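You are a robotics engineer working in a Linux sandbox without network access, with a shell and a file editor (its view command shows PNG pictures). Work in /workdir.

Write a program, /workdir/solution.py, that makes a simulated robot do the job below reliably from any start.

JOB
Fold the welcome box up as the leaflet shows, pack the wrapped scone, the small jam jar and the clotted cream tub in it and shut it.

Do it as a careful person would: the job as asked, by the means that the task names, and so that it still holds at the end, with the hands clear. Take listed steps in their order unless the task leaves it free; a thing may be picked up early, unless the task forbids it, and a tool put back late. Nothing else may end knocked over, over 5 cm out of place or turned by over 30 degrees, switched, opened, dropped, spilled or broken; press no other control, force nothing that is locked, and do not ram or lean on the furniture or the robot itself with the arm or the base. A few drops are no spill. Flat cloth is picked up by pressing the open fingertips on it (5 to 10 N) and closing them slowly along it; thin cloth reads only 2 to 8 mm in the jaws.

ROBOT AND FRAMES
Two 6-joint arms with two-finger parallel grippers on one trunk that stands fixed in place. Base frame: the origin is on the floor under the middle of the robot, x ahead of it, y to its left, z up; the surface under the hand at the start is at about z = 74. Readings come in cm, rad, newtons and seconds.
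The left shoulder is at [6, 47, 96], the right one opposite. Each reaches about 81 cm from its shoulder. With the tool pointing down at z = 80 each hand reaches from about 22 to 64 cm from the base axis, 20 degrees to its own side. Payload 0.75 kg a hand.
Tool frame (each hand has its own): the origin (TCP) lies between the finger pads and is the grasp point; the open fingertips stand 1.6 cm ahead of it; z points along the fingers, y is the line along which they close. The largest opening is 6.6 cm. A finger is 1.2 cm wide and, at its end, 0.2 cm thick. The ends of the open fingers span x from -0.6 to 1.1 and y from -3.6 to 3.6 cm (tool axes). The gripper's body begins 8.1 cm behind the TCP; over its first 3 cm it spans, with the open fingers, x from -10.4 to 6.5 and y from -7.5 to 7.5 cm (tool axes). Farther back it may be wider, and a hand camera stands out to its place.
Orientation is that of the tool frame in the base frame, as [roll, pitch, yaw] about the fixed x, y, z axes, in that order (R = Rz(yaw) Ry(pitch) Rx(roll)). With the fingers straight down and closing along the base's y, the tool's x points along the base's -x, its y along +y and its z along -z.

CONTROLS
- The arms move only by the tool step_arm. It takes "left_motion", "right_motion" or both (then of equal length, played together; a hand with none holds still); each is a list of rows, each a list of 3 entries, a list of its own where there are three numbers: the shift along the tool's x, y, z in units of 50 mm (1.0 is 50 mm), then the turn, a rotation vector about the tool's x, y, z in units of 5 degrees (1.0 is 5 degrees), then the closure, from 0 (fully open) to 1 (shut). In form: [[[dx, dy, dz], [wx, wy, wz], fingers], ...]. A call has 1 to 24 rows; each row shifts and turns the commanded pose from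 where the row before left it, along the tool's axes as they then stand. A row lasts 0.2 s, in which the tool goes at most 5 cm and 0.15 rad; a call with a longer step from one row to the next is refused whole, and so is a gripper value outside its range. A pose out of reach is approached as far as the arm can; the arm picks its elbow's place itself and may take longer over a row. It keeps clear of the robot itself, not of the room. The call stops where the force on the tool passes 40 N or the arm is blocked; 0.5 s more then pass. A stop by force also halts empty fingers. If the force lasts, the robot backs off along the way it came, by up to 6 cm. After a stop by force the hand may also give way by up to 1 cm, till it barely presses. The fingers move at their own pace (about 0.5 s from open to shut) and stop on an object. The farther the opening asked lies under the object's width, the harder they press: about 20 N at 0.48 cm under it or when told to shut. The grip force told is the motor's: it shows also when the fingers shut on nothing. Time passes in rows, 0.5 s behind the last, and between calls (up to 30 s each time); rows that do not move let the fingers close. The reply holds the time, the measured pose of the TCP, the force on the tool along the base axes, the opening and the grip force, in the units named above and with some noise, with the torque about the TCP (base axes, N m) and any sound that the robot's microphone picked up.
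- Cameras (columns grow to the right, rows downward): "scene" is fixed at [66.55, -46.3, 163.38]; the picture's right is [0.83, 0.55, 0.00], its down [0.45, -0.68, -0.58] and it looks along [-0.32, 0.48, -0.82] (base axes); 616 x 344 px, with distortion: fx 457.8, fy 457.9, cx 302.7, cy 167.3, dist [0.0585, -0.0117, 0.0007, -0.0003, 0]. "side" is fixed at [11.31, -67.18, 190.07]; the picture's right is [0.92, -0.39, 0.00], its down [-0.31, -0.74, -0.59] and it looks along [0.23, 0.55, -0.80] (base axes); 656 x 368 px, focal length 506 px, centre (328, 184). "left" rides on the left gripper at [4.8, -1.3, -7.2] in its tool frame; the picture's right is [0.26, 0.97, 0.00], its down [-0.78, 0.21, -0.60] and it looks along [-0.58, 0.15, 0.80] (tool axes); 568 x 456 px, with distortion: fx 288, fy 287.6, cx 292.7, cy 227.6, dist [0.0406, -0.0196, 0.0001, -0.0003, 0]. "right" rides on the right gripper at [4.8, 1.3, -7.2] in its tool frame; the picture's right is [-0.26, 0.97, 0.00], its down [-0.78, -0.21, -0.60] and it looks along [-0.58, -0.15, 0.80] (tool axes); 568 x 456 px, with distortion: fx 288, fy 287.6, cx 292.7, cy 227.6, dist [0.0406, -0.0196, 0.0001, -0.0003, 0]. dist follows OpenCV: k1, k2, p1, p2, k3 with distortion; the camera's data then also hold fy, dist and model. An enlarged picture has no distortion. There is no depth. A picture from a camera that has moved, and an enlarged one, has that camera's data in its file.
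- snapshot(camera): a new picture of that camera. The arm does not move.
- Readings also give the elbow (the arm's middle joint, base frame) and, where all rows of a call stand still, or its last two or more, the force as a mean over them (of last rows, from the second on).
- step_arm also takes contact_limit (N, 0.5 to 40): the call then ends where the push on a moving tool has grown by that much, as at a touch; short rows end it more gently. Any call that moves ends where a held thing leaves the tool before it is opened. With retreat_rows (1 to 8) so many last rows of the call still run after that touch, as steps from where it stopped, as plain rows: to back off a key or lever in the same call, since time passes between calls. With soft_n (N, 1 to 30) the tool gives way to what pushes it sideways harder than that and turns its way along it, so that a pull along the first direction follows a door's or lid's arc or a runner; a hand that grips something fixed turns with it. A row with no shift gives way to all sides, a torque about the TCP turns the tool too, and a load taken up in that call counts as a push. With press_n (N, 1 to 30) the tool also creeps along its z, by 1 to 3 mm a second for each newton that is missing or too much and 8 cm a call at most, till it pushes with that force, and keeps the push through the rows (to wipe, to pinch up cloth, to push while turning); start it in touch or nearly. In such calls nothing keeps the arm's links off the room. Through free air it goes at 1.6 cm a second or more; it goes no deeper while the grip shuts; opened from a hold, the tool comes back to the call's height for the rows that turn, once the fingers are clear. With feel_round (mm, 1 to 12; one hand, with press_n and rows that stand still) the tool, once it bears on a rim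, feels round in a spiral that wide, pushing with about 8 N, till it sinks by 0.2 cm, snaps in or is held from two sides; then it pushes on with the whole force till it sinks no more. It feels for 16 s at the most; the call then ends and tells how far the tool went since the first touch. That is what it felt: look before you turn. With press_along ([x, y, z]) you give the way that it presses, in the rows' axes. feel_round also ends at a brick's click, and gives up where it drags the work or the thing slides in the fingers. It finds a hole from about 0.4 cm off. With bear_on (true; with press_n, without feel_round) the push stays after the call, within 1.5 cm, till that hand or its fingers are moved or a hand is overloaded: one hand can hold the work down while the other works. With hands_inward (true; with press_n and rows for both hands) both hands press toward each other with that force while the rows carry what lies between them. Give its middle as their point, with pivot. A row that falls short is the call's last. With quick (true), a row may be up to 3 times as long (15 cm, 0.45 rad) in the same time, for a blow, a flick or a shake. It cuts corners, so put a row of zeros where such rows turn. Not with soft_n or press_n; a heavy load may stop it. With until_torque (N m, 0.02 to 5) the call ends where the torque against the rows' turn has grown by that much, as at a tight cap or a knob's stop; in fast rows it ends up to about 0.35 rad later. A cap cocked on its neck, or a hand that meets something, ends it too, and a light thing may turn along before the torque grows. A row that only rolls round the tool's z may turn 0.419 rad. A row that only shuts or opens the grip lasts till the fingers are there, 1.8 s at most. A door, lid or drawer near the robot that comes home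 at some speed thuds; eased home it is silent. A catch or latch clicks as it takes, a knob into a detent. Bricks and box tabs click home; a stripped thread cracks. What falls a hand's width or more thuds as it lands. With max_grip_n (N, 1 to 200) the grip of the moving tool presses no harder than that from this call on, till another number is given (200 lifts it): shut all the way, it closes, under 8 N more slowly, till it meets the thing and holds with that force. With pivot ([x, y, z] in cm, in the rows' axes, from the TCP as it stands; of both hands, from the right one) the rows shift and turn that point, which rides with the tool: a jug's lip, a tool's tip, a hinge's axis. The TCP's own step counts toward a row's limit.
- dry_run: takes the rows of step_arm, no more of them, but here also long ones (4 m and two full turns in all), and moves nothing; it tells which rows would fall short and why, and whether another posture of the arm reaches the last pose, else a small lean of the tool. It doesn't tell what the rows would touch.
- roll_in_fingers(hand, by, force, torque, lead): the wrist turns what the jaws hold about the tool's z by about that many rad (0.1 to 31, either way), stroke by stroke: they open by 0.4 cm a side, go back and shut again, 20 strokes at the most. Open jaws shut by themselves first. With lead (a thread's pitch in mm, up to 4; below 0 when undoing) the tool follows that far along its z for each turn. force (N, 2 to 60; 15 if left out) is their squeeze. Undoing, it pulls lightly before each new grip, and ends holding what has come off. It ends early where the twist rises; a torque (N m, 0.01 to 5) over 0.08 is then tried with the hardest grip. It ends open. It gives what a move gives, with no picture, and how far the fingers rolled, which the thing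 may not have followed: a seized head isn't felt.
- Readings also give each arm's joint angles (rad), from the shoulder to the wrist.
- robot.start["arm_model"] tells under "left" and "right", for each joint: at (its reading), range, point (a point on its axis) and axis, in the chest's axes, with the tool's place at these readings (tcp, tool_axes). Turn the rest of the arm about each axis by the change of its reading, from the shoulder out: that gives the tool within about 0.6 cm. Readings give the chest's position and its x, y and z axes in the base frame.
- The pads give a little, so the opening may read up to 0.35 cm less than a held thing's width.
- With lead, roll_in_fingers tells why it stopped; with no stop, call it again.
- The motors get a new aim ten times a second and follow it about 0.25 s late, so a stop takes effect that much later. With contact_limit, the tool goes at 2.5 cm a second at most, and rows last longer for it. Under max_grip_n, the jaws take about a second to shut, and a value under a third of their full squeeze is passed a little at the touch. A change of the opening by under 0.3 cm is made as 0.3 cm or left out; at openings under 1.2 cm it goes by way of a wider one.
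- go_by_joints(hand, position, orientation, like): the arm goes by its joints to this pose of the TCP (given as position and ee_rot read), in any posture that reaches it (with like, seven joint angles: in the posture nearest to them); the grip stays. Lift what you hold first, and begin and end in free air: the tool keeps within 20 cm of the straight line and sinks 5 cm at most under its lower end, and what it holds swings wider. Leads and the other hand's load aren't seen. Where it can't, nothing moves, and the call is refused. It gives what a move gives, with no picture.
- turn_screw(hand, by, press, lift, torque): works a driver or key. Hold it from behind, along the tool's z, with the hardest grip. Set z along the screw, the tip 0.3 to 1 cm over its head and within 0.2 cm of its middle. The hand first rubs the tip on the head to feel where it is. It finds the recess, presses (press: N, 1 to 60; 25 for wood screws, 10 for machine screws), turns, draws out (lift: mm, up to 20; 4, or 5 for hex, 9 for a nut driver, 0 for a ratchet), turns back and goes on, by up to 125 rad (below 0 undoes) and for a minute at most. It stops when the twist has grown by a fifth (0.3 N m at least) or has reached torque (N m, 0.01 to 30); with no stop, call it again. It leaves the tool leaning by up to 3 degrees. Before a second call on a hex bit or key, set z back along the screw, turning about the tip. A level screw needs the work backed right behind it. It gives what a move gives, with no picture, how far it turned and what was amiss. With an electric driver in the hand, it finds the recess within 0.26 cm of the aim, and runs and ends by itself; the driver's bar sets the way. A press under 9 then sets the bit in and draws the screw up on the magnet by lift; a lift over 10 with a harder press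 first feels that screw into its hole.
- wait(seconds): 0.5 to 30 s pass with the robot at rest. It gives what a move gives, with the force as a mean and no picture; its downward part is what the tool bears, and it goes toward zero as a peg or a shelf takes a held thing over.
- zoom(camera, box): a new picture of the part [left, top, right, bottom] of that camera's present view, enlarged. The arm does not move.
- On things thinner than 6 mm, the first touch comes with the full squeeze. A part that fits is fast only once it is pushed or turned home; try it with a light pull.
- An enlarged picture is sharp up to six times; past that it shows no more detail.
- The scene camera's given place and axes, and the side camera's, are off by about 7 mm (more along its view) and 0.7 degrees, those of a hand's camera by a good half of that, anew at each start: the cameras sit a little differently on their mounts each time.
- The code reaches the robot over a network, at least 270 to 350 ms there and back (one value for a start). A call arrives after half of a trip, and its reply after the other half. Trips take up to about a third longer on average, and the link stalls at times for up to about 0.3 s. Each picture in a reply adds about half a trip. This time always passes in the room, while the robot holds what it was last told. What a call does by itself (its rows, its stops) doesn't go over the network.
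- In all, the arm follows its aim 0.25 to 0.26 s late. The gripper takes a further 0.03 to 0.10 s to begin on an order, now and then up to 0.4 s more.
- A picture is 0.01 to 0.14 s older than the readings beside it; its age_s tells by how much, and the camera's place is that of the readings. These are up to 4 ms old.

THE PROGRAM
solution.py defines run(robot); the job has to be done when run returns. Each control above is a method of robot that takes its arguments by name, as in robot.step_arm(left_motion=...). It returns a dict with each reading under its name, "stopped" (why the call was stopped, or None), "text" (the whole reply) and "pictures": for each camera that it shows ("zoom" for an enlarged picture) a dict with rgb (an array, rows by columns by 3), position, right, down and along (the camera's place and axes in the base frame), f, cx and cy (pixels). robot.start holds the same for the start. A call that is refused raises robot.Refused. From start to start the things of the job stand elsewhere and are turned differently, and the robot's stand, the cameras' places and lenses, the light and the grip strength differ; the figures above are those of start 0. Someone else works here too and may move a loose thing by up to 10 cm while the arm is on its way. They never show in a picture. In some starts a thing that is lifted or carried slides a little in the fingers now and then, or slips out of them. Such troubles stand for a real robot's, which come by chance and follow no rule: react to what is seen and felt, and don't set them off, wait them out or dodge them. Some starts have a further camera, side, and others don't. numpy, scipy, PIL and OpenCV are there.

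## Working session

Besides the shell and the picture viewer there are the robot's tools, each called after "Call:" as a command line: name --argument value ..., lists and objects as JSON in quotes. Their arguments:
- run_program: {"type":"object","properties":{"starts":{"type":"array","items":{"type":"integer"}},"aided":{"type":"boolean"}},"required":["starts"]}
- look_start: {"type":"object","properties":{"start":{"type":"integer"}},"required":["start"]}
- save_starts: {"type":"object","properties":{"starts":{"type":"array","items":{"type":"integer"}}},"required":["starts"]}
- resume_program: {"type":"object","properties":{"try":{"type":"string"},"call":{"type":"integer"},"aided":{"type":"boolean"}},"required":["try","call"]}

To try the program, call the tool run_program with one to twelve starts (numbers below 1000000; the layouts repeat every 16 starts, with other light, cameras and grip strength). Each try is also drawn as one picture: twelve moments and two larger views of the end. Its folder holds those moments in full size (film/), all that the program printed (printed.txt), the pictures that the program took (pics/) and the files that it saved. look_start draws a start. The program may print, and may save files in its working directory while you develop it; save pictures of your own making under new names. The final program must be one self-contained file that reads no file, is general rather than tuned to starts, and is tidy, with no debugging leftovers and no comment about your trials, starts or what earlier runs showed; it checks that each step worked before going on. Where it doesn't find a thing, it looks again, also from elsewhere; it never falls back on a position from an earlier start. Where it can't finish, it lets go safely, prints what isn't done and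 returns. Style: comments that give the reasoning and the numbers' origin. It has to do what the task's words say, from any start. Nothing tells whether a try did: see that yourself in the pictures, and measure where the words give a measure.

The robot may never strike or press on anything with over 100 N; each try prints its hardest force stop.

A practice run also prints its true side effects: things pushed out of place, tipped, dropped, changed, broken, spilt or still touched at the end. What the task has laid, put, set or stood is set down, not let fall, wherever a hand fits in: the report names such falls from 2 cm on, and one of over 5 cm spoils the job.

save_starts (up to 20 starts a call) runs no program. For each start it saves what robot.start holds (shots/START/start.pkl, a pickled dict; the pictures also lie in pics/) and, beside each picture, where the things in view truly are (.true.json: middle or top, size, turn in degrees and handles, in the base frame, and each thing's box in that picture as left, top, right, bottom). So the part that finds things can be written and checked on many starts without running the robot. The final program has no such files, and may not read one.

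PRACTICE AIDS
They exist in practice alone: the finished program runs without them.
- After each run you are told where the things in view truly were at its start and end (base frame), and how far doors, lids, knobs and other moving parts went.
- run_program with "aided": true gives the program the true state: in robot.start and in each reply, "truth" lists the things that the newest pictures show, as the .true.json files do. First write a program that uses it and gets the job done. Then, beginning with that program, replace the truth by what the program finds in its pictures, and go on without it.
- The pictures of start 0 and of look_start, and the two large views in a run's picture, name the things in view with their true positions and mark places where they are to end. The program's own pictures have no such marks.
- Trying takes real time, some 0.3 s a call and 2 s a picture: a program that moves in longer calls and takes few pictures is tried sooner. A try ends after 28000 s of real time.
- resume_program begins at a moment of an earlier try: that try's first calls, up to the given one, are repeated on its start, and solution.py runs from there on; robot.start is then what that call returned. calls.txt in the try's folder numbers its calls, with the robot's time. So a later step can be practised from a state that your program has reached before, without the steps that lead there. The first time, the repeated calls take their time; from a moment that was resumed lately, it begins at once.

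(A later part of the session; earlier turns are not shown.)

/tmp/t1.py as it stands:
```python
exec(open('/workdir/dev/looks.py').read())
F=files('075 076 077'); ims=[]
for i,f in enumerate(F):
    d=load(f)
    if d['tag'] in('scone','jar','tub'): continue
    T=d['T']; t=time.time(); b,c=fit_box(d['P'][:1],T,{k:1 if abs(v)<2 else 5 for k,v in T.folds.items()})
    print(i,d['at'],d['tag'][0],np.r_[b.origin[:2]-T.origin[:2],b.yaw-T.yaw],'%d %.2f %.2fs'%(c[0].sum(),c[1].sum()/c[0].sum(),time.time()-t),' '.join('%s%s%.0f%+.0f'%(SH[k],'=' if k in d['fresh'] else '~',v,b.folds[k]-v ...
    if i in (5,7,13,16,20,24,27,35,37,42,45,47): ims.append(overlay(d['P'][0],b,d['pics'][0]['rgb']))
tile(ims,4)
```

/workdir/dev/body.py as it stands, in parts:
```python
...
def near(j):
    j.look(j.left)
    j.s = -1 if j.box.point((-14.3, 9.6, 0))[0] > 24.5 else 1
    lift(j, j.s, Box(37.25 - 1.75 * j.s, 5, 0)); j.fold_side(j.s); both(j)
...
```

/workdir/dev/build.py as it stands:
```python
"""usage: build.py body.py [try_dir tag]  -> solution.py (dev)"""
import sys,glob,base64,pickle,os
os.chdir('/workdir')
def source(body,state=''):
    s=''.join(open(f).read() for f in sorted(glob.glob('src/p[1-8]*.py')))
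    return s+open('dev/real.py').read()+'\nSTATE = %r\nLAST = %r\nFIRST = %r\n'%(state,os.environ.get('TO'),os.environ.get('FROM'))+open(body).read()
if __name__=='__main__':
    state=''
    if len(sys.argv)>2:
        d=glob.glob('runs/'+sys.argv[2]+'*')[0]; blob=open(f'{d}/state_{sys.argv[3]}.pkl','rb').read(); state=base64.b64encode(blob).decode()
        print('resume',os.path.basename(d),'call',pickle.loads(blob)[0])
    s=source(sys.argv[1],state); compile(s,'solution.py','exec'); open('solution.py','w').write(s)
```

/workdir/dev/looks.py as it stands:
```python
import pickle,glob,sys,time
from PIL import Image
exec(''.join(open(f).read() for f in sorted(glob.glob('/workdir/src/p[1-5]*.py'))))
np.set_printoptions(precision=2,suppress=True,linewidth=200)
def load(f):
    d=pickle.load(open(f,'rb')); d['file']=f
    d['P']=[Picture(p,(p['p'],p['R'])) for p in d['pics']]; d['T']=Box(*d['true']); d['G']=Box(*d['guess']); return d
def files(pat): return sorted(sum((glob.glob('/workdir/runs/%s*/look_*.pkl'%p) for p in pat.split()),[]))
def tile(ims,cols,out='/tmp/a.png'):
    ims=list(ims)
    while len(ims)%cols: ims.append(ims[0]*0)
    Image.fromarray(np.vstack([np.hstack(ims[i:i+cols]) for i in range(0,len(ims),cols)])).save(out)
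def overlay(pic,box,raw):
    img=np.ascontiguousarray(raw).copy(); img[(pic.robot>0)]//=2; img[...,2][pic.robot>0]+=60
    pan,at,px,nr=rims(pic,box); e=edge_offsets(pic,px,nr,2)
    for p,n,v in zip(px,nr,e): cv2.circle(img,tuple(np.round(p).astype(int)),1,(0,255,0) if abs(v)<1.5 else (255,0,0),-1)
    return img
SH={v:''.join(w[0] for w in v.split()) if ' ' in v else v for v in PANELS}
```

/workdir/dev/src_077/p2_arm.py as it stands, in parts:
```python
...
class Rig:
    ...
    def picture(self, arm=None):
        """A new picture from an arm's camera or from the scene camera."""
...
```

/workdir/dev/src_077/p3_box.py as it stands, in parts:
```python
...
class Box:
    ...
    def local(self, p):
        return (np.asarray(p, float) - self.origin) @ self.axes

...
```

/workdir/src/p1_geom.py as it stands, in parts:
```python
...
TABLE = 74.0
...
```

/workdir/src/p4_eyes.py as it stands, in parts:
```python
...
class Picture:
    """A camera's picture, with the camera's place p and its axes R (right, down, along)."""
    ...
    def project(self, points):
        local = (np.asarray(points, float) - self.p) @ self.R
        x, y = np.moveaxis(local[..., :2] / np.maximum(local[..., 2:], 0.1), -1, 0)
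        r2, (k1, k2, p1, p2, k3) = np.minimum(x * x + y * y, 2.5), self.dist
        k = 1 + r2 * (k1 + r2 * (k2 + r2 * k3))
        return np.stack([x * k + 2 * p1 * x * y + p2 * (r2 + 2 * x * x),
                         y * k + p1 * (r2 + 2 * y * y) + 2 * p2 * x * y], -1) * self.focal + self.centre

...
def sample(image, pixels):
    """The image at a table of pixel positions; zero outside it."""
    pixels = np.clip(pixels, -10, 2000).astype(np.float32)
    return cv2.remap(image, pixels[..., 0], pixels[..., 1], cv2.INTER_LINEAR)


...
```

```bash
cd /workdir; python3 /tmp/t1.py; ls runs/077_start13 | head -50
```

```text
3 near l [-0.03 -0.03  0.02] 76 0.99 0.02s 
4 near l [-0.02 -0.1  -0.36] 80 0.96 0.02s fs=23+2
5 near l [-0.05 -0.08 -0.43] 61 0.97 0.02s fs=23+3
6 near l [ 0.01 -0.07 -0.19] 77 0.97 0.02s 
7 near r [ 0.    0.08 -0.39] 78 0.96 0.02s 
8 far l [-0.02 -0.   -0.02] 92 0.97 0.02s 
9 far l [-0.03 -0.01 -0.09] 91 0.98 0.02s ns=24-3
10 far l [-0.03 -0.02 -0.18] 68 0.94 0.02s ns=24-2
11 far l [ 0.07  0.01 -0.2 ] 133 0.95 0.02s 
12 far r [ 0.05  0.08 -0.19] 143 0.93 0.02s nbe=-42+4
13 fears r [ 0.09  0.05 -0.22] 113 0.92 0.02s nbe=-41+4
14 fears l [ 0.06 -0.02 -0.01] 134 0.96 0.02s nbe=-41-2
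15 fears r [ 0.03  0.07 -0.02] 136 0.92 0.02s nbe=-41+2
16 fears l [0.11 0.01 0.01] 113 0.96 0.02s 
17 fears l [-0.04 -0.03 -0.06] 158 0.92 0.02s 
18 fears r [ 0.03 -0.   -0.01] 150 0.90 0.02s nbe=-41+6
19 bears l [-0.03 -0.06 -0.1 ] 149 0.81 0.02s 
20 bears l [ 0.03 -0.18  0.03] 155 0.92 0.02s 
21 bears r [ 0.02 -0.03 -0.07] 138 0.88 0.02s nfe=-41+4 ffe=90+2
22 bears r [ 0.02 -0.08 -0.29] 159 0.75 0.02s ffe=90+3
23 bears l [-0.   -0.13  0.13] 173 0.92 0.02s 
24 bears r [ 0.05  0.12 -0.01] 226 0.76 0.02s 
25 front r [ 0.09  0.06 -0.14] 97 0.92 0.02s ns=90-3
26 front r [ 0.17  0.11 -0.17] 123 0.85 0.02s 
27 front r [ 0.11  0.16 -0.04] 107 0.82 0.02s 
28 seat l [-0.02 -0.15 -0.42] 212 0.75 0.02s top=90+6
29 seat r [ 0.07 -0.06 -0.41] 227 0.70 0.02s top=90+4
30 nwing l [-0.18 -0.06 -0.35] 157 0.87 0.02s front=90+2 top=90+3 ns=91-3
31 nwing l [ 0.05 -0.14  0.05] 230 0.70 0.02s top=90+5
32 nwing r [ 0.22 -0.06  0.06] 196 0.69 0.02s top=90+6 nfe=90+2
33 fwing l [-0.05 -0.06 -0.33] 165 0.88 0.02s top=90+3 ns=91-3
34 fwing l [-0.03 -0.24 -0.24] 223 0.88 0.02s front=90+2 top=90+6
35 fwing r [ 0.14 -0.02 -0.47] 202 0.80 0.02s top=90+6 nw=103+6
36 flap l [-0.02 -0.14 -0.08] 156 0.87 0.02s top=90+2 ns=91-3
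37 flap l [ 0.05 -0.14  0.13] 237 0.75 0.02s top=90+5
38 flap r [ 0.06 -0.05  0.1 ] 252 0.70 0.02s top=90+4 flap=58+2 nw=103+7
40 pack r [ 0.02 -0.09 -0.05] 234 0.66 0.02s top=90+6 nw=103+5
42 pack r [ 0.02 -0.06  0.03] 68 0.81 0.02s 
44 pack r [-0.01 -0.11  0.  ] 245 0.65 0.02s top=90+4 flap=58+2 nw=103+4 fw=101+4
45 shut l [ 0.07 -0.18  0.13] 228 0.75 0.02s top=90+4
46 tuck l [-0.02  0.13 -0.28] 211 0.78 0.02s front=90-3 top=90+4 back=88-2 fw~101+8
47 tuck r [-0.03 -0.15 -0.27] 271 0.70 0.02s top=90+5 back=88-3 lid=93+3 nbe=90+4 fw=101+8
calls.txt
film
film.png
look_0573.pkl
look_0584.pkl
look_0602.pkl
look_0637.pkl
look_0648.pkl
look_0666.pkl
look_0702.pkl
look_0713.pkl
look_0731.pkl
look_0765.pkl
look_0776.pkl
look_0783.pkl
look_0801.pkl
look_0805.pkl
look_0817.pkl
look_0821.pkl
look_0838.pkl
look_0851.pkl
look_0895.pkl
look_0906.pkl
pics
printed.txt
solution.py
state_flap.pkl
state_fwing.pkl
state_next.pkl
state_nwing.pkl
state_pack.pkl
state_seat.pkl
state_shut.pkl
state_tuck.pkl
```

View /tmp/a.png

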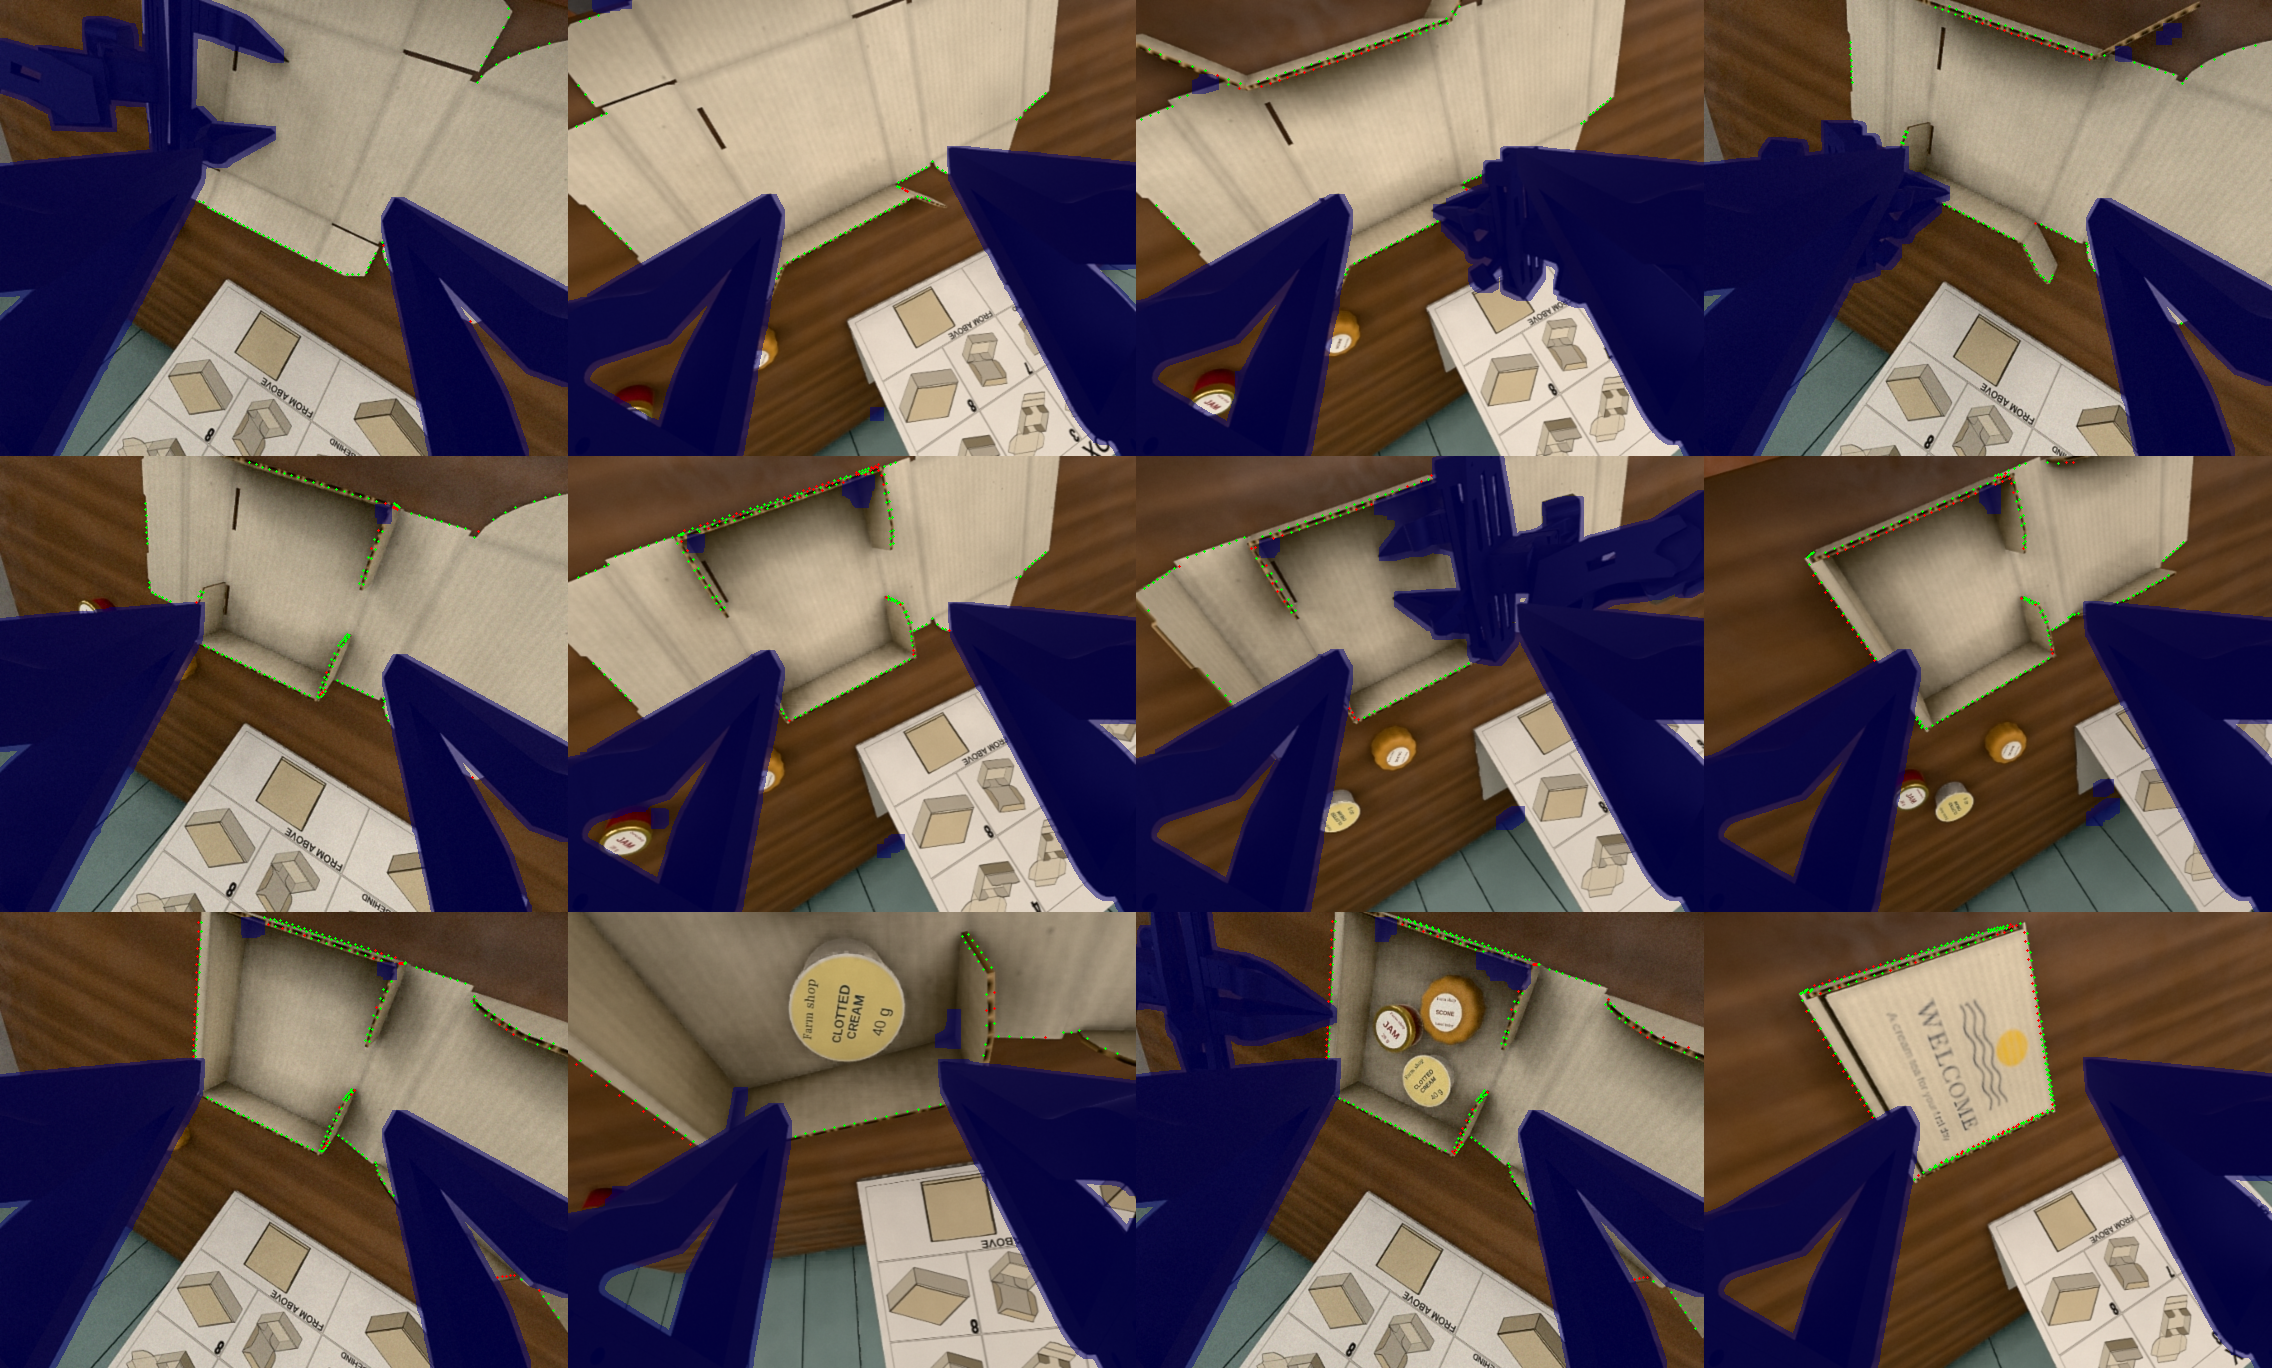

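```bash
cd /workdir; cat > /tmp/t2.py <<'E'
exec(open('/workdir/dev/looks.py').read())
import json
F=files('075 076 077')
ims=[load(F[i])['pics'][0]['rgb'][:300,84:484] for i in (0,1,2,39,41,43)]
tile(ims,6,'/tmp/b.png')
rows=[]
for s in range(16):
    st=pickle.load(open(f'shots/{s}/start.pkl','rb')); T=json.load(open(glob.glob(f'shots/{s}/pics/*scene.true.json')[0]))
    T=T if isinstance(T,list) else T['things']
    P=Picture(st['pictures']['scene']); col=[]
    for n in ('wrapped scone','small jam jar','clotted cream tub'):
        t=[t for t in T if t['name']==n]
        if not t: col.append(np.zeros((150,150,3),np.uint8)); continue
        c=np.array(t[0]['centre']); g=np.mgrid[-5:5:1/15,-5:5:1/15]; pts=np.stack([c[0]+g[0],c[1]+g[1],0*g[0]+77],-1)
        col.append(np.uint8(sample(P.rgb,P.project(pts))))
    rows.append(np.vstack(col))
Image.fromarray(np.vstack([np.array(Image.open('/tmp/b.png')),np.hstack(rows)])).save('/tmp/a.png')
E
python3 /tmp/t2.py; ls shots/0/pics
```

```text
000_left.json
000_left.png
000_left.true.json
000_right.json
000_right.png
000_right.true.json
000_scene.json
000_scene.png
000_scene.true.json
000_side.json
000_side.png
000_side.true.json
```

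View /tmp/a.png

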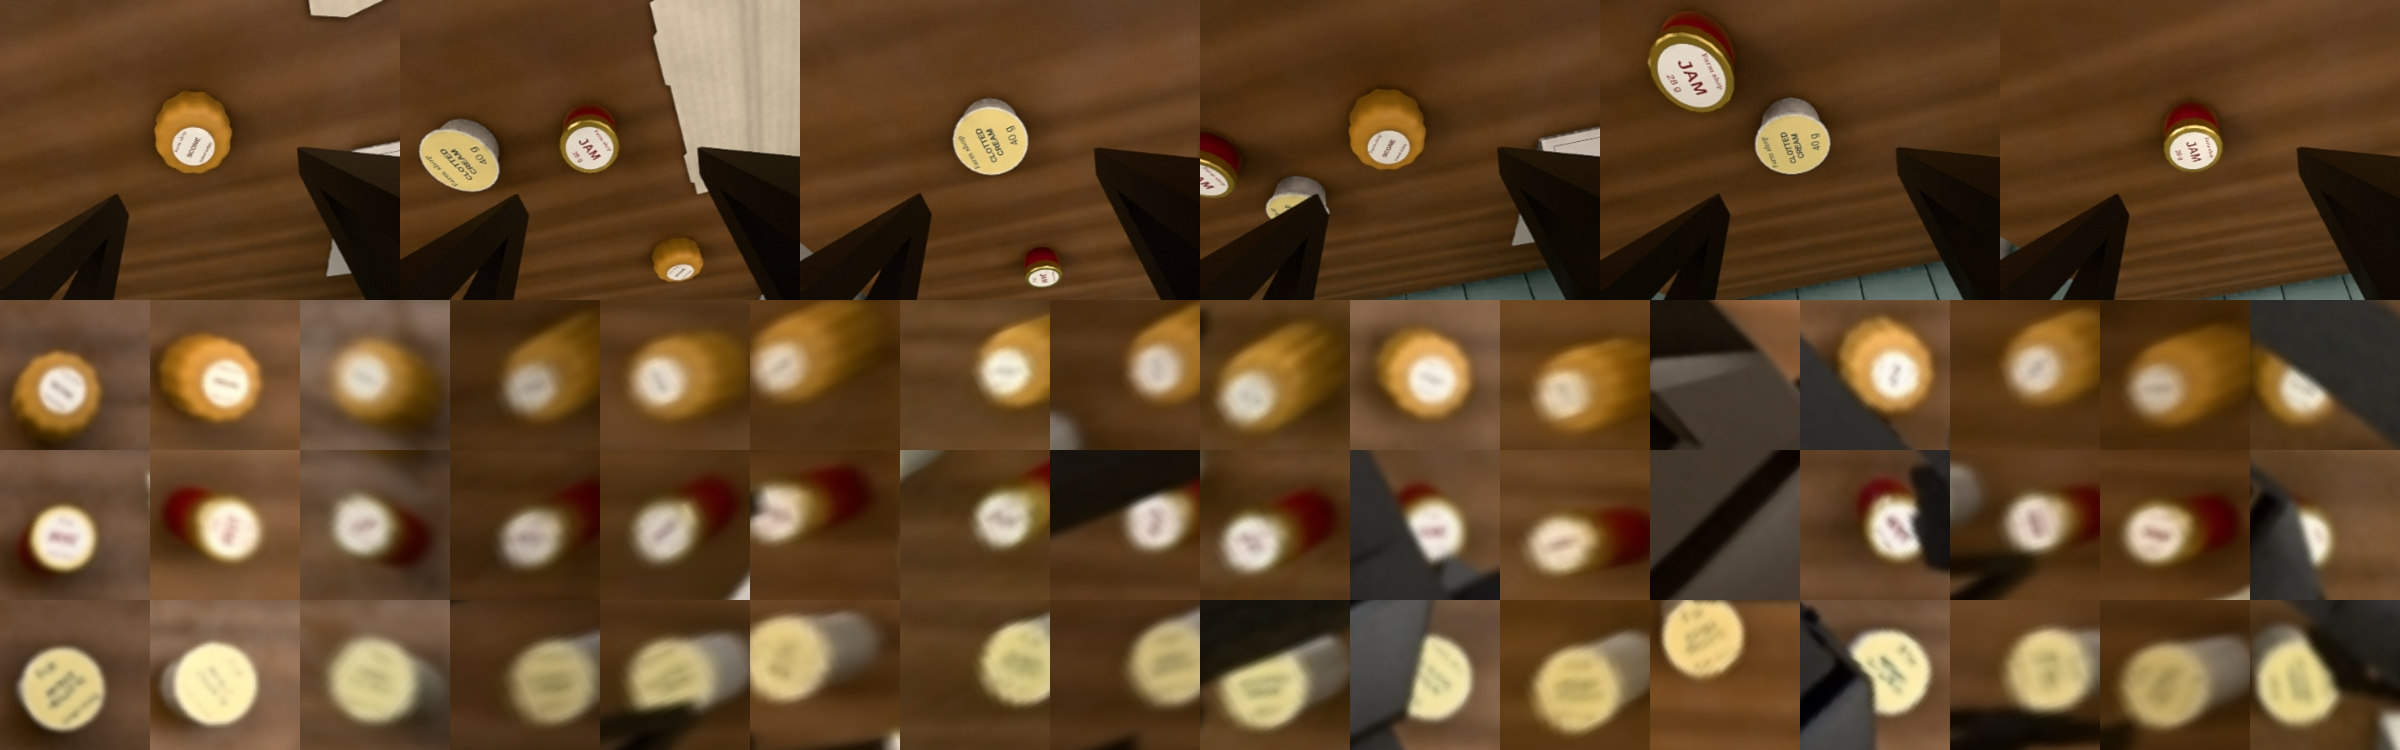

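```bash
cd /workdir; cat > src/p4b_items.py <<'E'


# ---------------------------------------------------------------- seeing the food

# Each thing's round label: its radius and its height; and the opening of fingers that hold the thing.
FOOD = {"scone": (1.45, 3.1, 5.47), "jar": (1.75, 3.2, 3.98), "tub": (2.5, 2.6, 4.94)}


def ramp(value, zero, one):
    return np.clip((value - zero) / (one - zero), 0, 1).astype(np.float32)


def spot(picture, name, near, reach, floor=0.0):
    """Looks for a thing within so many cm of a place. Gives a score up to 1, and where it stands.
    The picture is laid out flat at the height of the label, which then is a disc of known size."""
    radius, height, _ = FOOD[name]
    cell = 0.15
    span = np.arange(-reach - 4, reach + 4, cell)
    grid = np.stack(np.meshgrid(near[0] + span, near[1] + span, [TABLE + floor + height], indexing="ij"), -1)[:, :, 0]
    red, green, blue = np.moveaxis(sample(picture.rgb, picture.project(grid)) + 1, -1, 0)

    def share(mask, inner, outer):
        distance = np.hypot(*np.mgrid[-28:29, -28:29]) * cell
        ring = np.float32((distance >= inner) & (distance < outer))
        return cv2.filter2D(mask, -1, ring / ring.sum())

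    pale = ramp(green / red, 0.76, 0.82) * ramp(green, 70, 100)
    yellow = ramp(blue / green, 0.76, 0.68)
    label = pale * yellow if name == "tub" else pale * (1 - yellow)
    label = cv2.morphologyEx(label, cv2.MORPH_CLOSE, cv2.getStructuringElement(cv2.MORPH_ELLIPSE, (7, 7)))
    score = share(label, 0, radius) - share(label, radius + 0.1, radius + 0.7)
    # The white labels are told apart by what is round them: golden crust, or red jam.
    jam = ramp(share(ramp(green / red, 0.42, 0.3) * ramp(red, 25, 40), 1.8, 4.0), 0.005, 0.04)
    if name == "scone":
        score *= ramp(share(ramp(blue / red, 0.42, 0.3) * ramp(red / share(red, 0, radius), 0.45, 0.6), 1.8, 2.4), 0.1, 0.5) * (1 - jam)
    if name == "jar":
        score *= jam
    score[np.linalg.norm(grid[..., :2] - near, axis=2) > reach] = 0
    best = np.unravel_index(score.argmax(), score.shape)
    weights = label * (np.linalg.norm(grid - grid[best], axis=2) < radius + 0.4) + 1e-9
    return score[best], np.tensordot(weights, grid[..., :2], 2) / weights.sum()
E
cat > /tmp/t3.py <<'E'
exec(open('/workdir/dev/looks.py').read())
import json
F=files('075 076 077'); R={n:[] for n in FOOD}
for i,f in enumerate(F):
    d=load(f)
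    for k,P in enumerate(d['P']):
        for n in FOOD:
            t=d['items'][n]; fl=0.3 if np.abs(d['T'].local(t)[:2]).max()<8 else 0
            s,xy=spot(P,n,np.array([45,-10]),30,fl); e=np.linalg.norm(xy-t[:2])
            if s>0.25: R[n].append((s,e,np.linalg.norm(P.p-t),i,k))
for n in R:
    a=np.array(R[n]); g=a[a[:,1]<1.5]
    print(n,len(a),'good',np.percentile(g[:,0],[0,10,50,100]),'err',np.percentile(g[g[:,0]>0.6,1],[50,90,100]),'close',g[g[:,2]<26][:,:2].tolist().__repr__()[:0],np.round(g[g[:,2]<26][:,:2],2).tolist(),'bad',np.round(a[a[:,1]>=1.5][:,[0,1,3]],2).tolist()[:12])
N=dict(scone='wrapped scone',jar='small jam jar',tub='clotted cream tub')
for cam in ('scene','right','left'):
  for n in FOOD:
    out=[]
    for s in range(16):
        st=pickle.load(open(f'shots/{s}/start.pkl','rb')); T=json.load(open(glob.glob(f'shots/{s}/pics/*scene.true.json')[0]))
        T=T if isinstance(T,list) else T['things']; t=[t for t in T if t['name']==N[n]]
        sc,xy=spot(Picture(st['pictures'][cam]),n,np.array([45,-10]),30)
        out.append('%.2f%s'%(sc,'' if t and np.linalg.norm(xy-t[0]['centre'][:2])<4.5 else '!') if sc>0.15 else '-')
    print(cam,n,' '.join(out))
E
python3 /tmp/t3.py
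```

```text
scone 89 good [0.5  0.58 0.97 1.  ] err [0.11 0.24 0.4 ] close  [[1.0, 0.24], [1.0, 0.21]] bad [[0.46, 14.15, 2.0], [0.37, 15.29, 3.0], [0.63, 14.47, 3.0], [0.4, 16.04, 4.0], [0.39, 17.36, 4.0], [0.36, 15.02, 5.0], [0.32, 14.42, 5.0], [0.58, 29.27, 6.0], [0.42, 29.32, 6.0], [0.44, 29.54, 7.0], [0.6, 27.55, 8.0], [0.67, 14.4, 8.0]]
jar 36 good [0.3  0.37 0.71 0.99] err [0.32 0.48 0.62] close  [[0.94, 0.19], [0.91, 0.32], [0.95, 0.24]] bad [[0.35, 10.24, 34.0], [0.65, 5.69, 45.0]]
tub 43 good [0.27 0.43 0.88 0.98] err [0.22 0.38 0.55] close  [[0.96, 0.19], [0.97, 0.23], [0.97, 0.37], [0.98, 0.06], [0.98, 0.06]] bad [[0.38, 1.52, 7.0], [0.25, 1.7, 28.0], [0.35, 1.63, 29.0], [0.28, 1.75, 38.0], [0.54, 3.43, 46.0], [0.58, 3.13, 46.0], [0.47, 4.9, 47.0], [0.48, 3.7, 47.0]]
scene scone 0.96 0.98 0.59 0.91 0.89 0.93 0.93 0.95 0.84 0.44 0.93 0.45! 0.54 0.96 0.95 0.77
scene jar 0.77 0.93 0.63 0.89 0.85 0.83 0.79 0.86 0.83 0.53 0.81 - 0.80 0.92 0.95 -
scene tub 0.75 0.18! 0.43 0.74 0.82 0.71 0.78 0.78 0.75 0.21 0.57 0.80 0.25 0.72 0.67 0.81
right scone 0.99 0.92 0.99 0.97 0.74 0.91 0.95 0.97 0.98 0.23! 0.99 0.64! 0.65 0.77! 0.87 0.97
right jar 0.96 0.93 0.50 0.99 - 0.26 0.51 - - 0.78 - 0.40 0.77 - - -
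right tub 0.57 0.85 0.28 0.88 0.71 0.60 0.77 0.74 0.22! 0.20! 0.87 0.71 0.19! 0.89 0.63 0.73
left scone 0.25! 0.34! 0.55 0.28! 0.40! 0.40! 0.24! 1.00 0.36! 0.35 0.42! 0.43! 0.37! 0.40! 0.98 0.99
left jar 0.89 0.98 0.46 - - - 0.92 - 0.98 0.25 - 0.96 - 0.95 - -
left tub - 0.28! - - - - 0.24! - - - - 0.23! - - - -
```

```bash
cd /workdir; python3 - <<'E'
s=open('src/p4b_items.py').read()
s=s.replace("score = share(label, 0, radius) - share(label, radius + 0.1, radius + 0.7)","score = share(label, 0, radius) - (1 if name == \"tub\" else 2.5) * share(label, radius + 0.3, radius + 1.0)")
s=s.replace("    if name == \"jar\":\n        score *= jam\n","    if name == \"jar\":\n        score *= jam\n")
open('src/p4b_items.py','w').write(s)
E
python3 /tmp/t3.py
```

```text
scone 66 good [0.27 0.45 1.   1.  ] err [0.11 0.24 0.4 ] close  [[1.0, 0.24], [1.0, 0.21]] bad [[0.35, 14.7, 3.0], [0.67, 14.42, 3.0], [0.33, 29.34, 6.0], [0.44, 14.6, 8.0], [0.65, 14.35, 8.0], [0.57, 14.35, 9.0], [0.44, 14.27, 9.0], [0.28, 27.41, 10.0], [0.51, 14.18, 10.0], [0.63, 14.35, 11.0], [0.53, 14.21, 11.0], [0.28, 26.58, 14.0]]
jar 35 good [0.29 0.35 0.74 0.99] err [0.33 0.49 0.62] close  [[0.94, 0.19], [0.91, 0.32], [0.95, 0.24]] bad [[0.5, 5.69, 45.0]]
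tub 43 good [0.27 0.43 0.95 1.  ] err [0.22 0.38 0.55] close  [[1.0, 0.19], [0.99, 0.23], [0.99, 0.37], [0.98, 0.06], [0.98, 0.06]] bad [[0.38, 1.52, 7.0], [0.25, 1.7, 28.0], [0.35, 1.63, 29.0], [0.28, 1.75, 38.0], [0.54, 3.43, 46.0], [0.58, 3.13, 46.0], [0.47, 4.9, 47.0], [0.48, 3.7, 47.0]]
scene scone 1.00 1.00 0.48 0.97 0.96 0.97 0.98 1.00 0.93 0.47 0.93 0.20! 0.56 0.99 0.97 0.79
scene jar 0.87 1.00 0.61 0.98 0.96 0.86 0.85 0.98 0.96 0.58 0.85 - 0.88 1.00 0.99 -
scene tub 0.84 0.18! 0.48 0.84 0.87 0.85 0.88 0.90 0.83 0.24 0.74 0.97 0.28 0.85 0.88 0.93
right scone 1.00 1.00 0.99 1.00 0.77 1.00 1.00 1.00 1.00 - 1.00 0.57! 0.71 0.98! 0.98 1.00
right jar 0.97 1.00 0.50 1.00 - 0.27 0.52 - - 0.78 - 0.40 0.90 - - -
right tub 0.61 0.94 0.33 0.90 0.79 0.69 0.79 0.90 0.22! 0.20! 0.95 0.94 0.19! 0.91 0.88 0.91
left scone - - 0.55 - - - - 1.00 - 0.35 - - - - 0.99 1.00
left jar 0.89 0.98 0.46 - - - 0.92 - 0.98 0.25 - 0.96 - 0.95 - -
left tub - 0.28! - - - - 0.24! - - - - 0.25! - - - -
```

```bash
cd /workdir; cat > /tmp/t4.py <<'E'
exec(open('/workdir/dev/looks.py').read())
import json
for cam in ('right','scene'):
  for s in (0,1,2,3,5,6,7,8,10,13,14,15):
    st=pickle.load(open(f'shots/{s}/start.pkl','rb')); P=Picture(st['pictures'][cam])
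    T=json.load(open(glob.glob(f'shots/{s}/pics/*scene.true.json')[0])); T=T if isinstance(T,list) else T['things']; t=[t for t in T if t['name']=='wrapped scone'][0]['centre'][:2]
    sc,xy=spot(P,'scone',np.array(t),4.4); a=np.linspace(0,6.28,40)[None]
    def ring(r): return sample(P.rgb,P.project(np.stack([xy[0]+r*np.cos(a),xy[1]+r*np.sin(a),0*a+77.1],-1)))[0]
    lab=np.percentile(ring(1.0),70,0); o=''
    for r in (1.9,5.5):
        c=np.median(ring(r),0); o+=' | %.2f %.2f %.2f'%(c[0]/lab[0],c[1]/c[0],c[2]/c[0])
    if cam=='right' or s<4: print(cam,s,'%.2f'%sc,lab.astype(int),o)
E
python3 /tmp/t4.py
```

```text
right 0 1.00 [199 191 177]  | 0.90 0.70 0.32 | 0.46 0.67 0.41
right 1 1.00 [230 229 213]  | 0.74 0.75 0.34 | 0.39 0.69 0.33
right 2 0.99 [254 250 230]  | 0.96 0.69 0.31 | 0.52 0.68 0.43
right 3 1.00 [228 213 195]  | 0.76 0.69 0.30 | 0.38 0.64 0.32
right 5 1.00 [254 254 238]  | 0.93 0.72 0.36 | 0.49 0.67 0.35
right 6 1.00 [226 222 210]  | 0.87 0.72 0.34 | 0.42 0.71 0.41
right 7 1.00 [254 253 237]  | 0.88 0.69 0.31 | 0.47 0.66 0.39
right 8 1.00 [244 242 226]  | 0.91 0.73 0.34 | 0.48 0.71 0.43
right 10 1.00 [244 229 207]  | 0.86 0.68 0.25 | 0.47 0.66 0.32
right 13 0.10 [193 135  47]  | 0.46 0.62 0.22 | 0.50 0.65 0.31
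right 14 1.00 [247 235 211]  | 0.85 0.74 0.37 | 0.45 0.66 0.33
right 15 1.00 [254 254 240]  | 0.87 0.72 0.30 | 0.46 0.69 0.37
scene 0 1.00 [238 228 215]  | 0.75 0.71 0.31 | 0.42 0.73 0.52
scene 1 1.00 [253 247 220]  | 0.82 0.71 0.37 | 0.43 0.70 0.45
scene 2 0.48 [226 211 184]  | 0.78 0.79 0.44 | 0.49 0.80 0.62
scene 3 0.98 [178 160 137]  | 0.73 0.72 0.33 | 0.38 0.62 0.21
```

```bash
cd /workdir; python3 - <<'E'
s=open('src/p4b_items.py').read()
s=s.replace("score *= ramp(share(ramp(blue / red, 0.42, 0.3) * ramp(red / share(red, 0, radius), 0.45, 0.6), 1.8, 2.4), 0.1, 0.5) * (1 - jam)",
"crust = share(red * ramp(blue / red, 0.55, 0.45), 1.8, 2.7) / share(red, 0, radius)\n        score *= ramp(crust, 0.55, 0.68)")
open('src/p4b_items.py','w').write(s)
E
python3 /tmp/t3.py | grep scone
```

```text
scone 42 good [0.27 0.34 0.77 1.  ] err [0.1  0.19 0.24] close  [[1.0, 0.24], [0.99, 0.21]] bad [[0.27, 12.76, 12.0]]
scene scone 1.00 1.00 - 0.60 0.68 0.73 0.61 0.69 0.47 1.00 0.92 - 1.00 0.86 0.90 -
right scone 1.00 1.00 0.99 1.00 0.74 1.00 1.00 1.00 1.00 - 1.00 0.50 1.00 - 0.98 1.00
left scone - - 0.55 - - - - 1.00 - 0.35 - - - - 0.22 0.87
```

```bash
cd /workdir; sed -i 's/ramp(crust, 0.55, 0.68)/ramp(crust, 0.5, 0.62)/' src/p4b_items.py; python3 /tmp/t3.py | grep scone; sed -n 1,60p dev/lsim.py; cat dev/go.py
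```

```text
scone 46 good [0.26 0.35 0.99 1.  ] err [0.11 0.22 0.26] close  [[1.0, 0.24], [1.0, 0.21]] bad [[0.33, 12.76, 12.0], [0.25, 14.7, 19.0]]
scene scone 1.00 1.00 0.18 0.97 1.00 0.97 0.98 1.00 0.89 1.00 0.93 - 1.00 0.99 0.97 -
right scone 1.00 1.00 0.99 1.00 0.80 1.00 1.00 1.00 1.00 - 1.00 0.50 1.00 - 0.98 1.00
left scone - - 0.55 - - - - 1.00 - 0.35 - - - - 0.61 0.97
"""my own rough model of the scene, for designing the motions"""
import mujoco, pickle, numpy as np, cv2, collections
def hull_pts(x0,x1,y0,y1,z0,z1): return [(x,y,z) for x in(x0,x1) for y in(y0,y1) for z in(z0,z1)]
FINGER=[(x,y,1.65) for x in(-.2,.8) for y in(0,.18)]+[(x,y,-3.7) for x in(-2.0,2.6) for y in(.37,2.6)]+[(x,y,-7.5) for x in(-2.5,3.1) for y in(.6,2.6)]
PARTS=dict(rail=hull_pts(-2,2.15,-7.5,7.5,-10,-7.6),body=hull_pts(-3.7,3.1,-2.2,2.2,-21,-8.1),d405=hull_pts(-11.2,-6.9,-2.2,2.2,-14,-9.3)+hull_pts(-3,-2.9,-2,2,-14,-11),cam=hull_pts(2,6.4,-2.3,2.3,-9.2,-7))
def V(P): return ' '.join('%.6f'%(c/100) for p in P for c in p)
def v3(p,s=100): return ' '.join('%.7f'%(c/s) for c in p)
class Refused(Exception): pass
class Sim:
    def __init__(s,G,box,items=(),seed=0,mu=0.8,mub=0.5,k=0.3,keep=0.623,err=0.0,leaflet=54,latch=True):
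        s.G=G; s.Refused=Refused; rng=s.rng=np.random.default_rng(seed); s.keep=keep; s.latch=latch
        st=pickle.load(open('/workdir/shots/5/start.pkl','rb')); s.start={k:v for k,v in st.items() if k!='pictures'}
        s.arms={n:G['Arm'](n,s.start) for n in('left','right')}
        A=[];B=[];act=[];eq=[];ex=[];s.verts={}
        def mesh(name,P,attr=''):
            A.append(f'<mesh name="{name}" vertex="{V(P)}"/>'); s.verts[name]=np.array(P,float); return f'<geom name="{name}" type="mesh" mesh="{name}" {attr}/>'
        s.zero={}
        for n,a in s.arms.items():
            c=a.chain; x=''; s.zero[n]=rng.normal(0,1,6)*np.array([.002,.002,.002,.003,.003,.004])*err
            for j in range(6):
                kp=G['STIFFNESS'][j]/100
                x+=f'<body name="{n}{j}" gravcomp="1"><inertial pos="{v3(c.points[min(j+1,5)])}" mass="0.15" diaginertia=".001 .001 .001"/><joint name="{n}{j}" pos="{v3(c.points[j])}" axis="{v3(c.axes[j],1)}" ref="{c.q0[j]}" damping="{kp*.07}" armature="{kp*.002}" frictionloss="{kp*G["FRICTION"][j]*(1+.07*err*rng.normal())}" solimpfriction=".999 .999 .001" solreffriction=".004 1"/>'
                act.append(f'<position name="{n}{j}" joint="{n}{j}" kp="{kp}"/>')
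            from scipy.spatial.transform import Rotation as Ro
            q=Ro.from_matrix(c.R0).as_quat()[[3,0,1,2]]; at=f'contype="2" conaffinity="7" mass="0.005" friction="{mu} .005 .0005" condim="4" priority="1"'
            x+=f'<body name="{n}tool" gravcomp="1" pos="{v3(c.p0)}" quat="{v3(q,1)}">'+''.join(mesh(f'{n} {k}',P,at) for k,P in PARTS.items())
            for f in(1,-1):
                x+=f'<body gravcomp="1"><joint name="{n}f{f}" type="slide" axis="0 {f} 0" range="0 .033" armature=".3" damping="40"/>'+mesh(f'{n} finger{f}',[(a_,f*b,c_) for a_,b,c_ in FINGER],at.replace('0.005','0.03',1))
                x+=''.join(f'<geom name="{n} tip{f} {i}" type="sphere" size=".0007" pos="{v3((a_,f*.06,c_))}" {at}/>' for i,(a_,c_) in enumerate(((-.14,1.57),(.74,1.57),(.3,1.1))))+'</body>'
            x+='</body>'*7; B.append(x)
            eq.append(f'<joint joint1="{n}f1" joint2="{n}f-1" solref=".004 1" solimp=".99 .99 .001"/>')
            act.append(f'<position name="{n}g" joint="{n}f1" kp="16000" forcerange="-40 40"/>')
        s.k={}
        def panel(name):
            par,out,cr,d=G['PANELS'][name]; P=np.array(out,float); L=1
            if par:
                t=np.array([d[1],-d[0]]); dist=(P-cr)@np.array(d); near=P[dist<.01]@t; L=np.ptp(near)
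                if 'side' in name: P[dist<.01]+=np.array(d)*.15
            area=abs(cv2.contourArea(P.astype(np.float32))); x=f'<body name="{name}"'
            if par:
                s.k[name]=kk=k*L/15.6
                x+=f'><joint name="{name}" pos="{v3((*cr,G["AXIS_Z"]))}" axis="{d[1]} {-d[0]} 0" stiffness="{kk}" damping="{kk*.01}" armature="3e-5" frictionloss="{kk*.02}" range="-1.5 {2.5 if "side" in name else 3.0}" solimpfriction=".99 .99 .001"/>'
            else: x+=f' pos="{v3((*box[:2],74.011))}" euler="0 0 {np.radians(box[2])}"><freejoint name="base"/>'
            x+=mesh(name,[(a,b,z) for a,b in P for z in(-.01,.29)],f'mass="{area*4.5e-5}" contype="16" conaffinity="30" friction="{mub} .002 .0001"')
            x+=''.join(f'<geom name="{name} tip{i}" type="sphere" size=".0015" pos="{v3((a,b,.14))}" mass="1e-6" contype="0" conaffinity="32" friction="{mub} .002 .0001"/>' for i,(a,b) in enumerate(P-.1*np.sign(P-P.mean(0))))
            return x+''.join(panel(c) for c in G['PANELS'] if G['PANELS'][c][0]==name)+'</body>'
        B.append(panel('base'))
        for a,b in [('front','inner')]+[(f'{n} {e} ear',w) for n in('near','far') for e in('front','back') for w in()]: ex.append(f'<exclude body1="{a}" body2="{b}"/>')
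        for nm,(x,y,r,h,m) in dict(items).items():
            B.append(f'<body name="{nm}" pos="{v3((x,y,74+h/2))}"><freejoint/><geom name="{nm}" type="cylinder" size="{r/100} {h/200}" mass="{m}" contype="4" conaffinity="7" friction=".6"/></body>')
            s.verts[nm]=np.array([(r*np.cos(a),r*np.sin(a),z) for a in np.arange(12)*np.pi/6 for z in(-h/2,h/2)])
        W=mesh('platform',hull_pts(-10,16.5,-60,60,80,83.3),'contype="1" conaffinity="6"')+mesh('chest',hull_pts(-10,10,-15,15,83.3,110),'contype="1" conaffinity="6"')+mesh('leaflet',[(leaflet,y,74) for y in(-8,45)]+[(leaflet+9.5,y,100.5) for y in(-8,45)]+[(leaflet+19,y,74) for y in(-8,45)],'contype="1" conaffinity="6"')
        xml=f'''<mujoco><compiler angle="radian" inertiafromgeom="auto" boundmass="1e-5" boundinertia="1e-9"/><option timestep="0.002" integrator="implicitfast" cone="elliptic" impratio="10" noslip_iterations="0"><flag multiccd="enable"/></option>
<default><geom solref=".005 1" solimp=".97 .995 .001"/></default><asset>{"".join(A)}</asset><worldbody><geom name="table" type="plane" size="2 2 .1" pos="0 0 .74" contype="33" conaffinity="6" friction=".5"/>{W}{"".join(B)}</worldbody>
<contact>{"".join(ex)}</contact><equality>{"".join(eq)}<joint name="l1" joint1="front" polycoef="1.5708 0 0 0 0" active="false"/><joint name="l2" joint1="top" polycoef="1.5708 0 0 0 0" active="false"/><joint name="l3" joint1="inner" polycoef="1.5708 0 0 0 0" active="false"/></equality><actuator>{"".join(act)}</actuator></mujoco>'''
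        m=s.m=mujoco.MjModel.from_xml_string(xml); d=s.d=mujoco.MjData(m)
            nm=m.geom(g).name
            if nm.startswith('left'): m.geom_contype[g]=2; m.geom_conaffinity[g]=5|8|16
            if nm.startswith('right'): m.geom_contype[g]=8; m.geom_conaffinity[g]=5|2|16
import sys; sys.path.insert(0,'/workdir/dev')
import build, lsim, numpy as np, time
def go(body,film=True,**kw):
    G={}; exec(compile(build.source(body),'sol','exec'),G); kw.setdefault('box',(44.8,3,-6))
    s=lsim.Sim(G,**kw); s.film=film; t=time.time()
    try: G['run'](s)
    except G['Trouble'] as e: print('TROUBLE',e)
    print('sim %.0f s real %.0f s'%(s.d.time,time.time()-t)); return s
```

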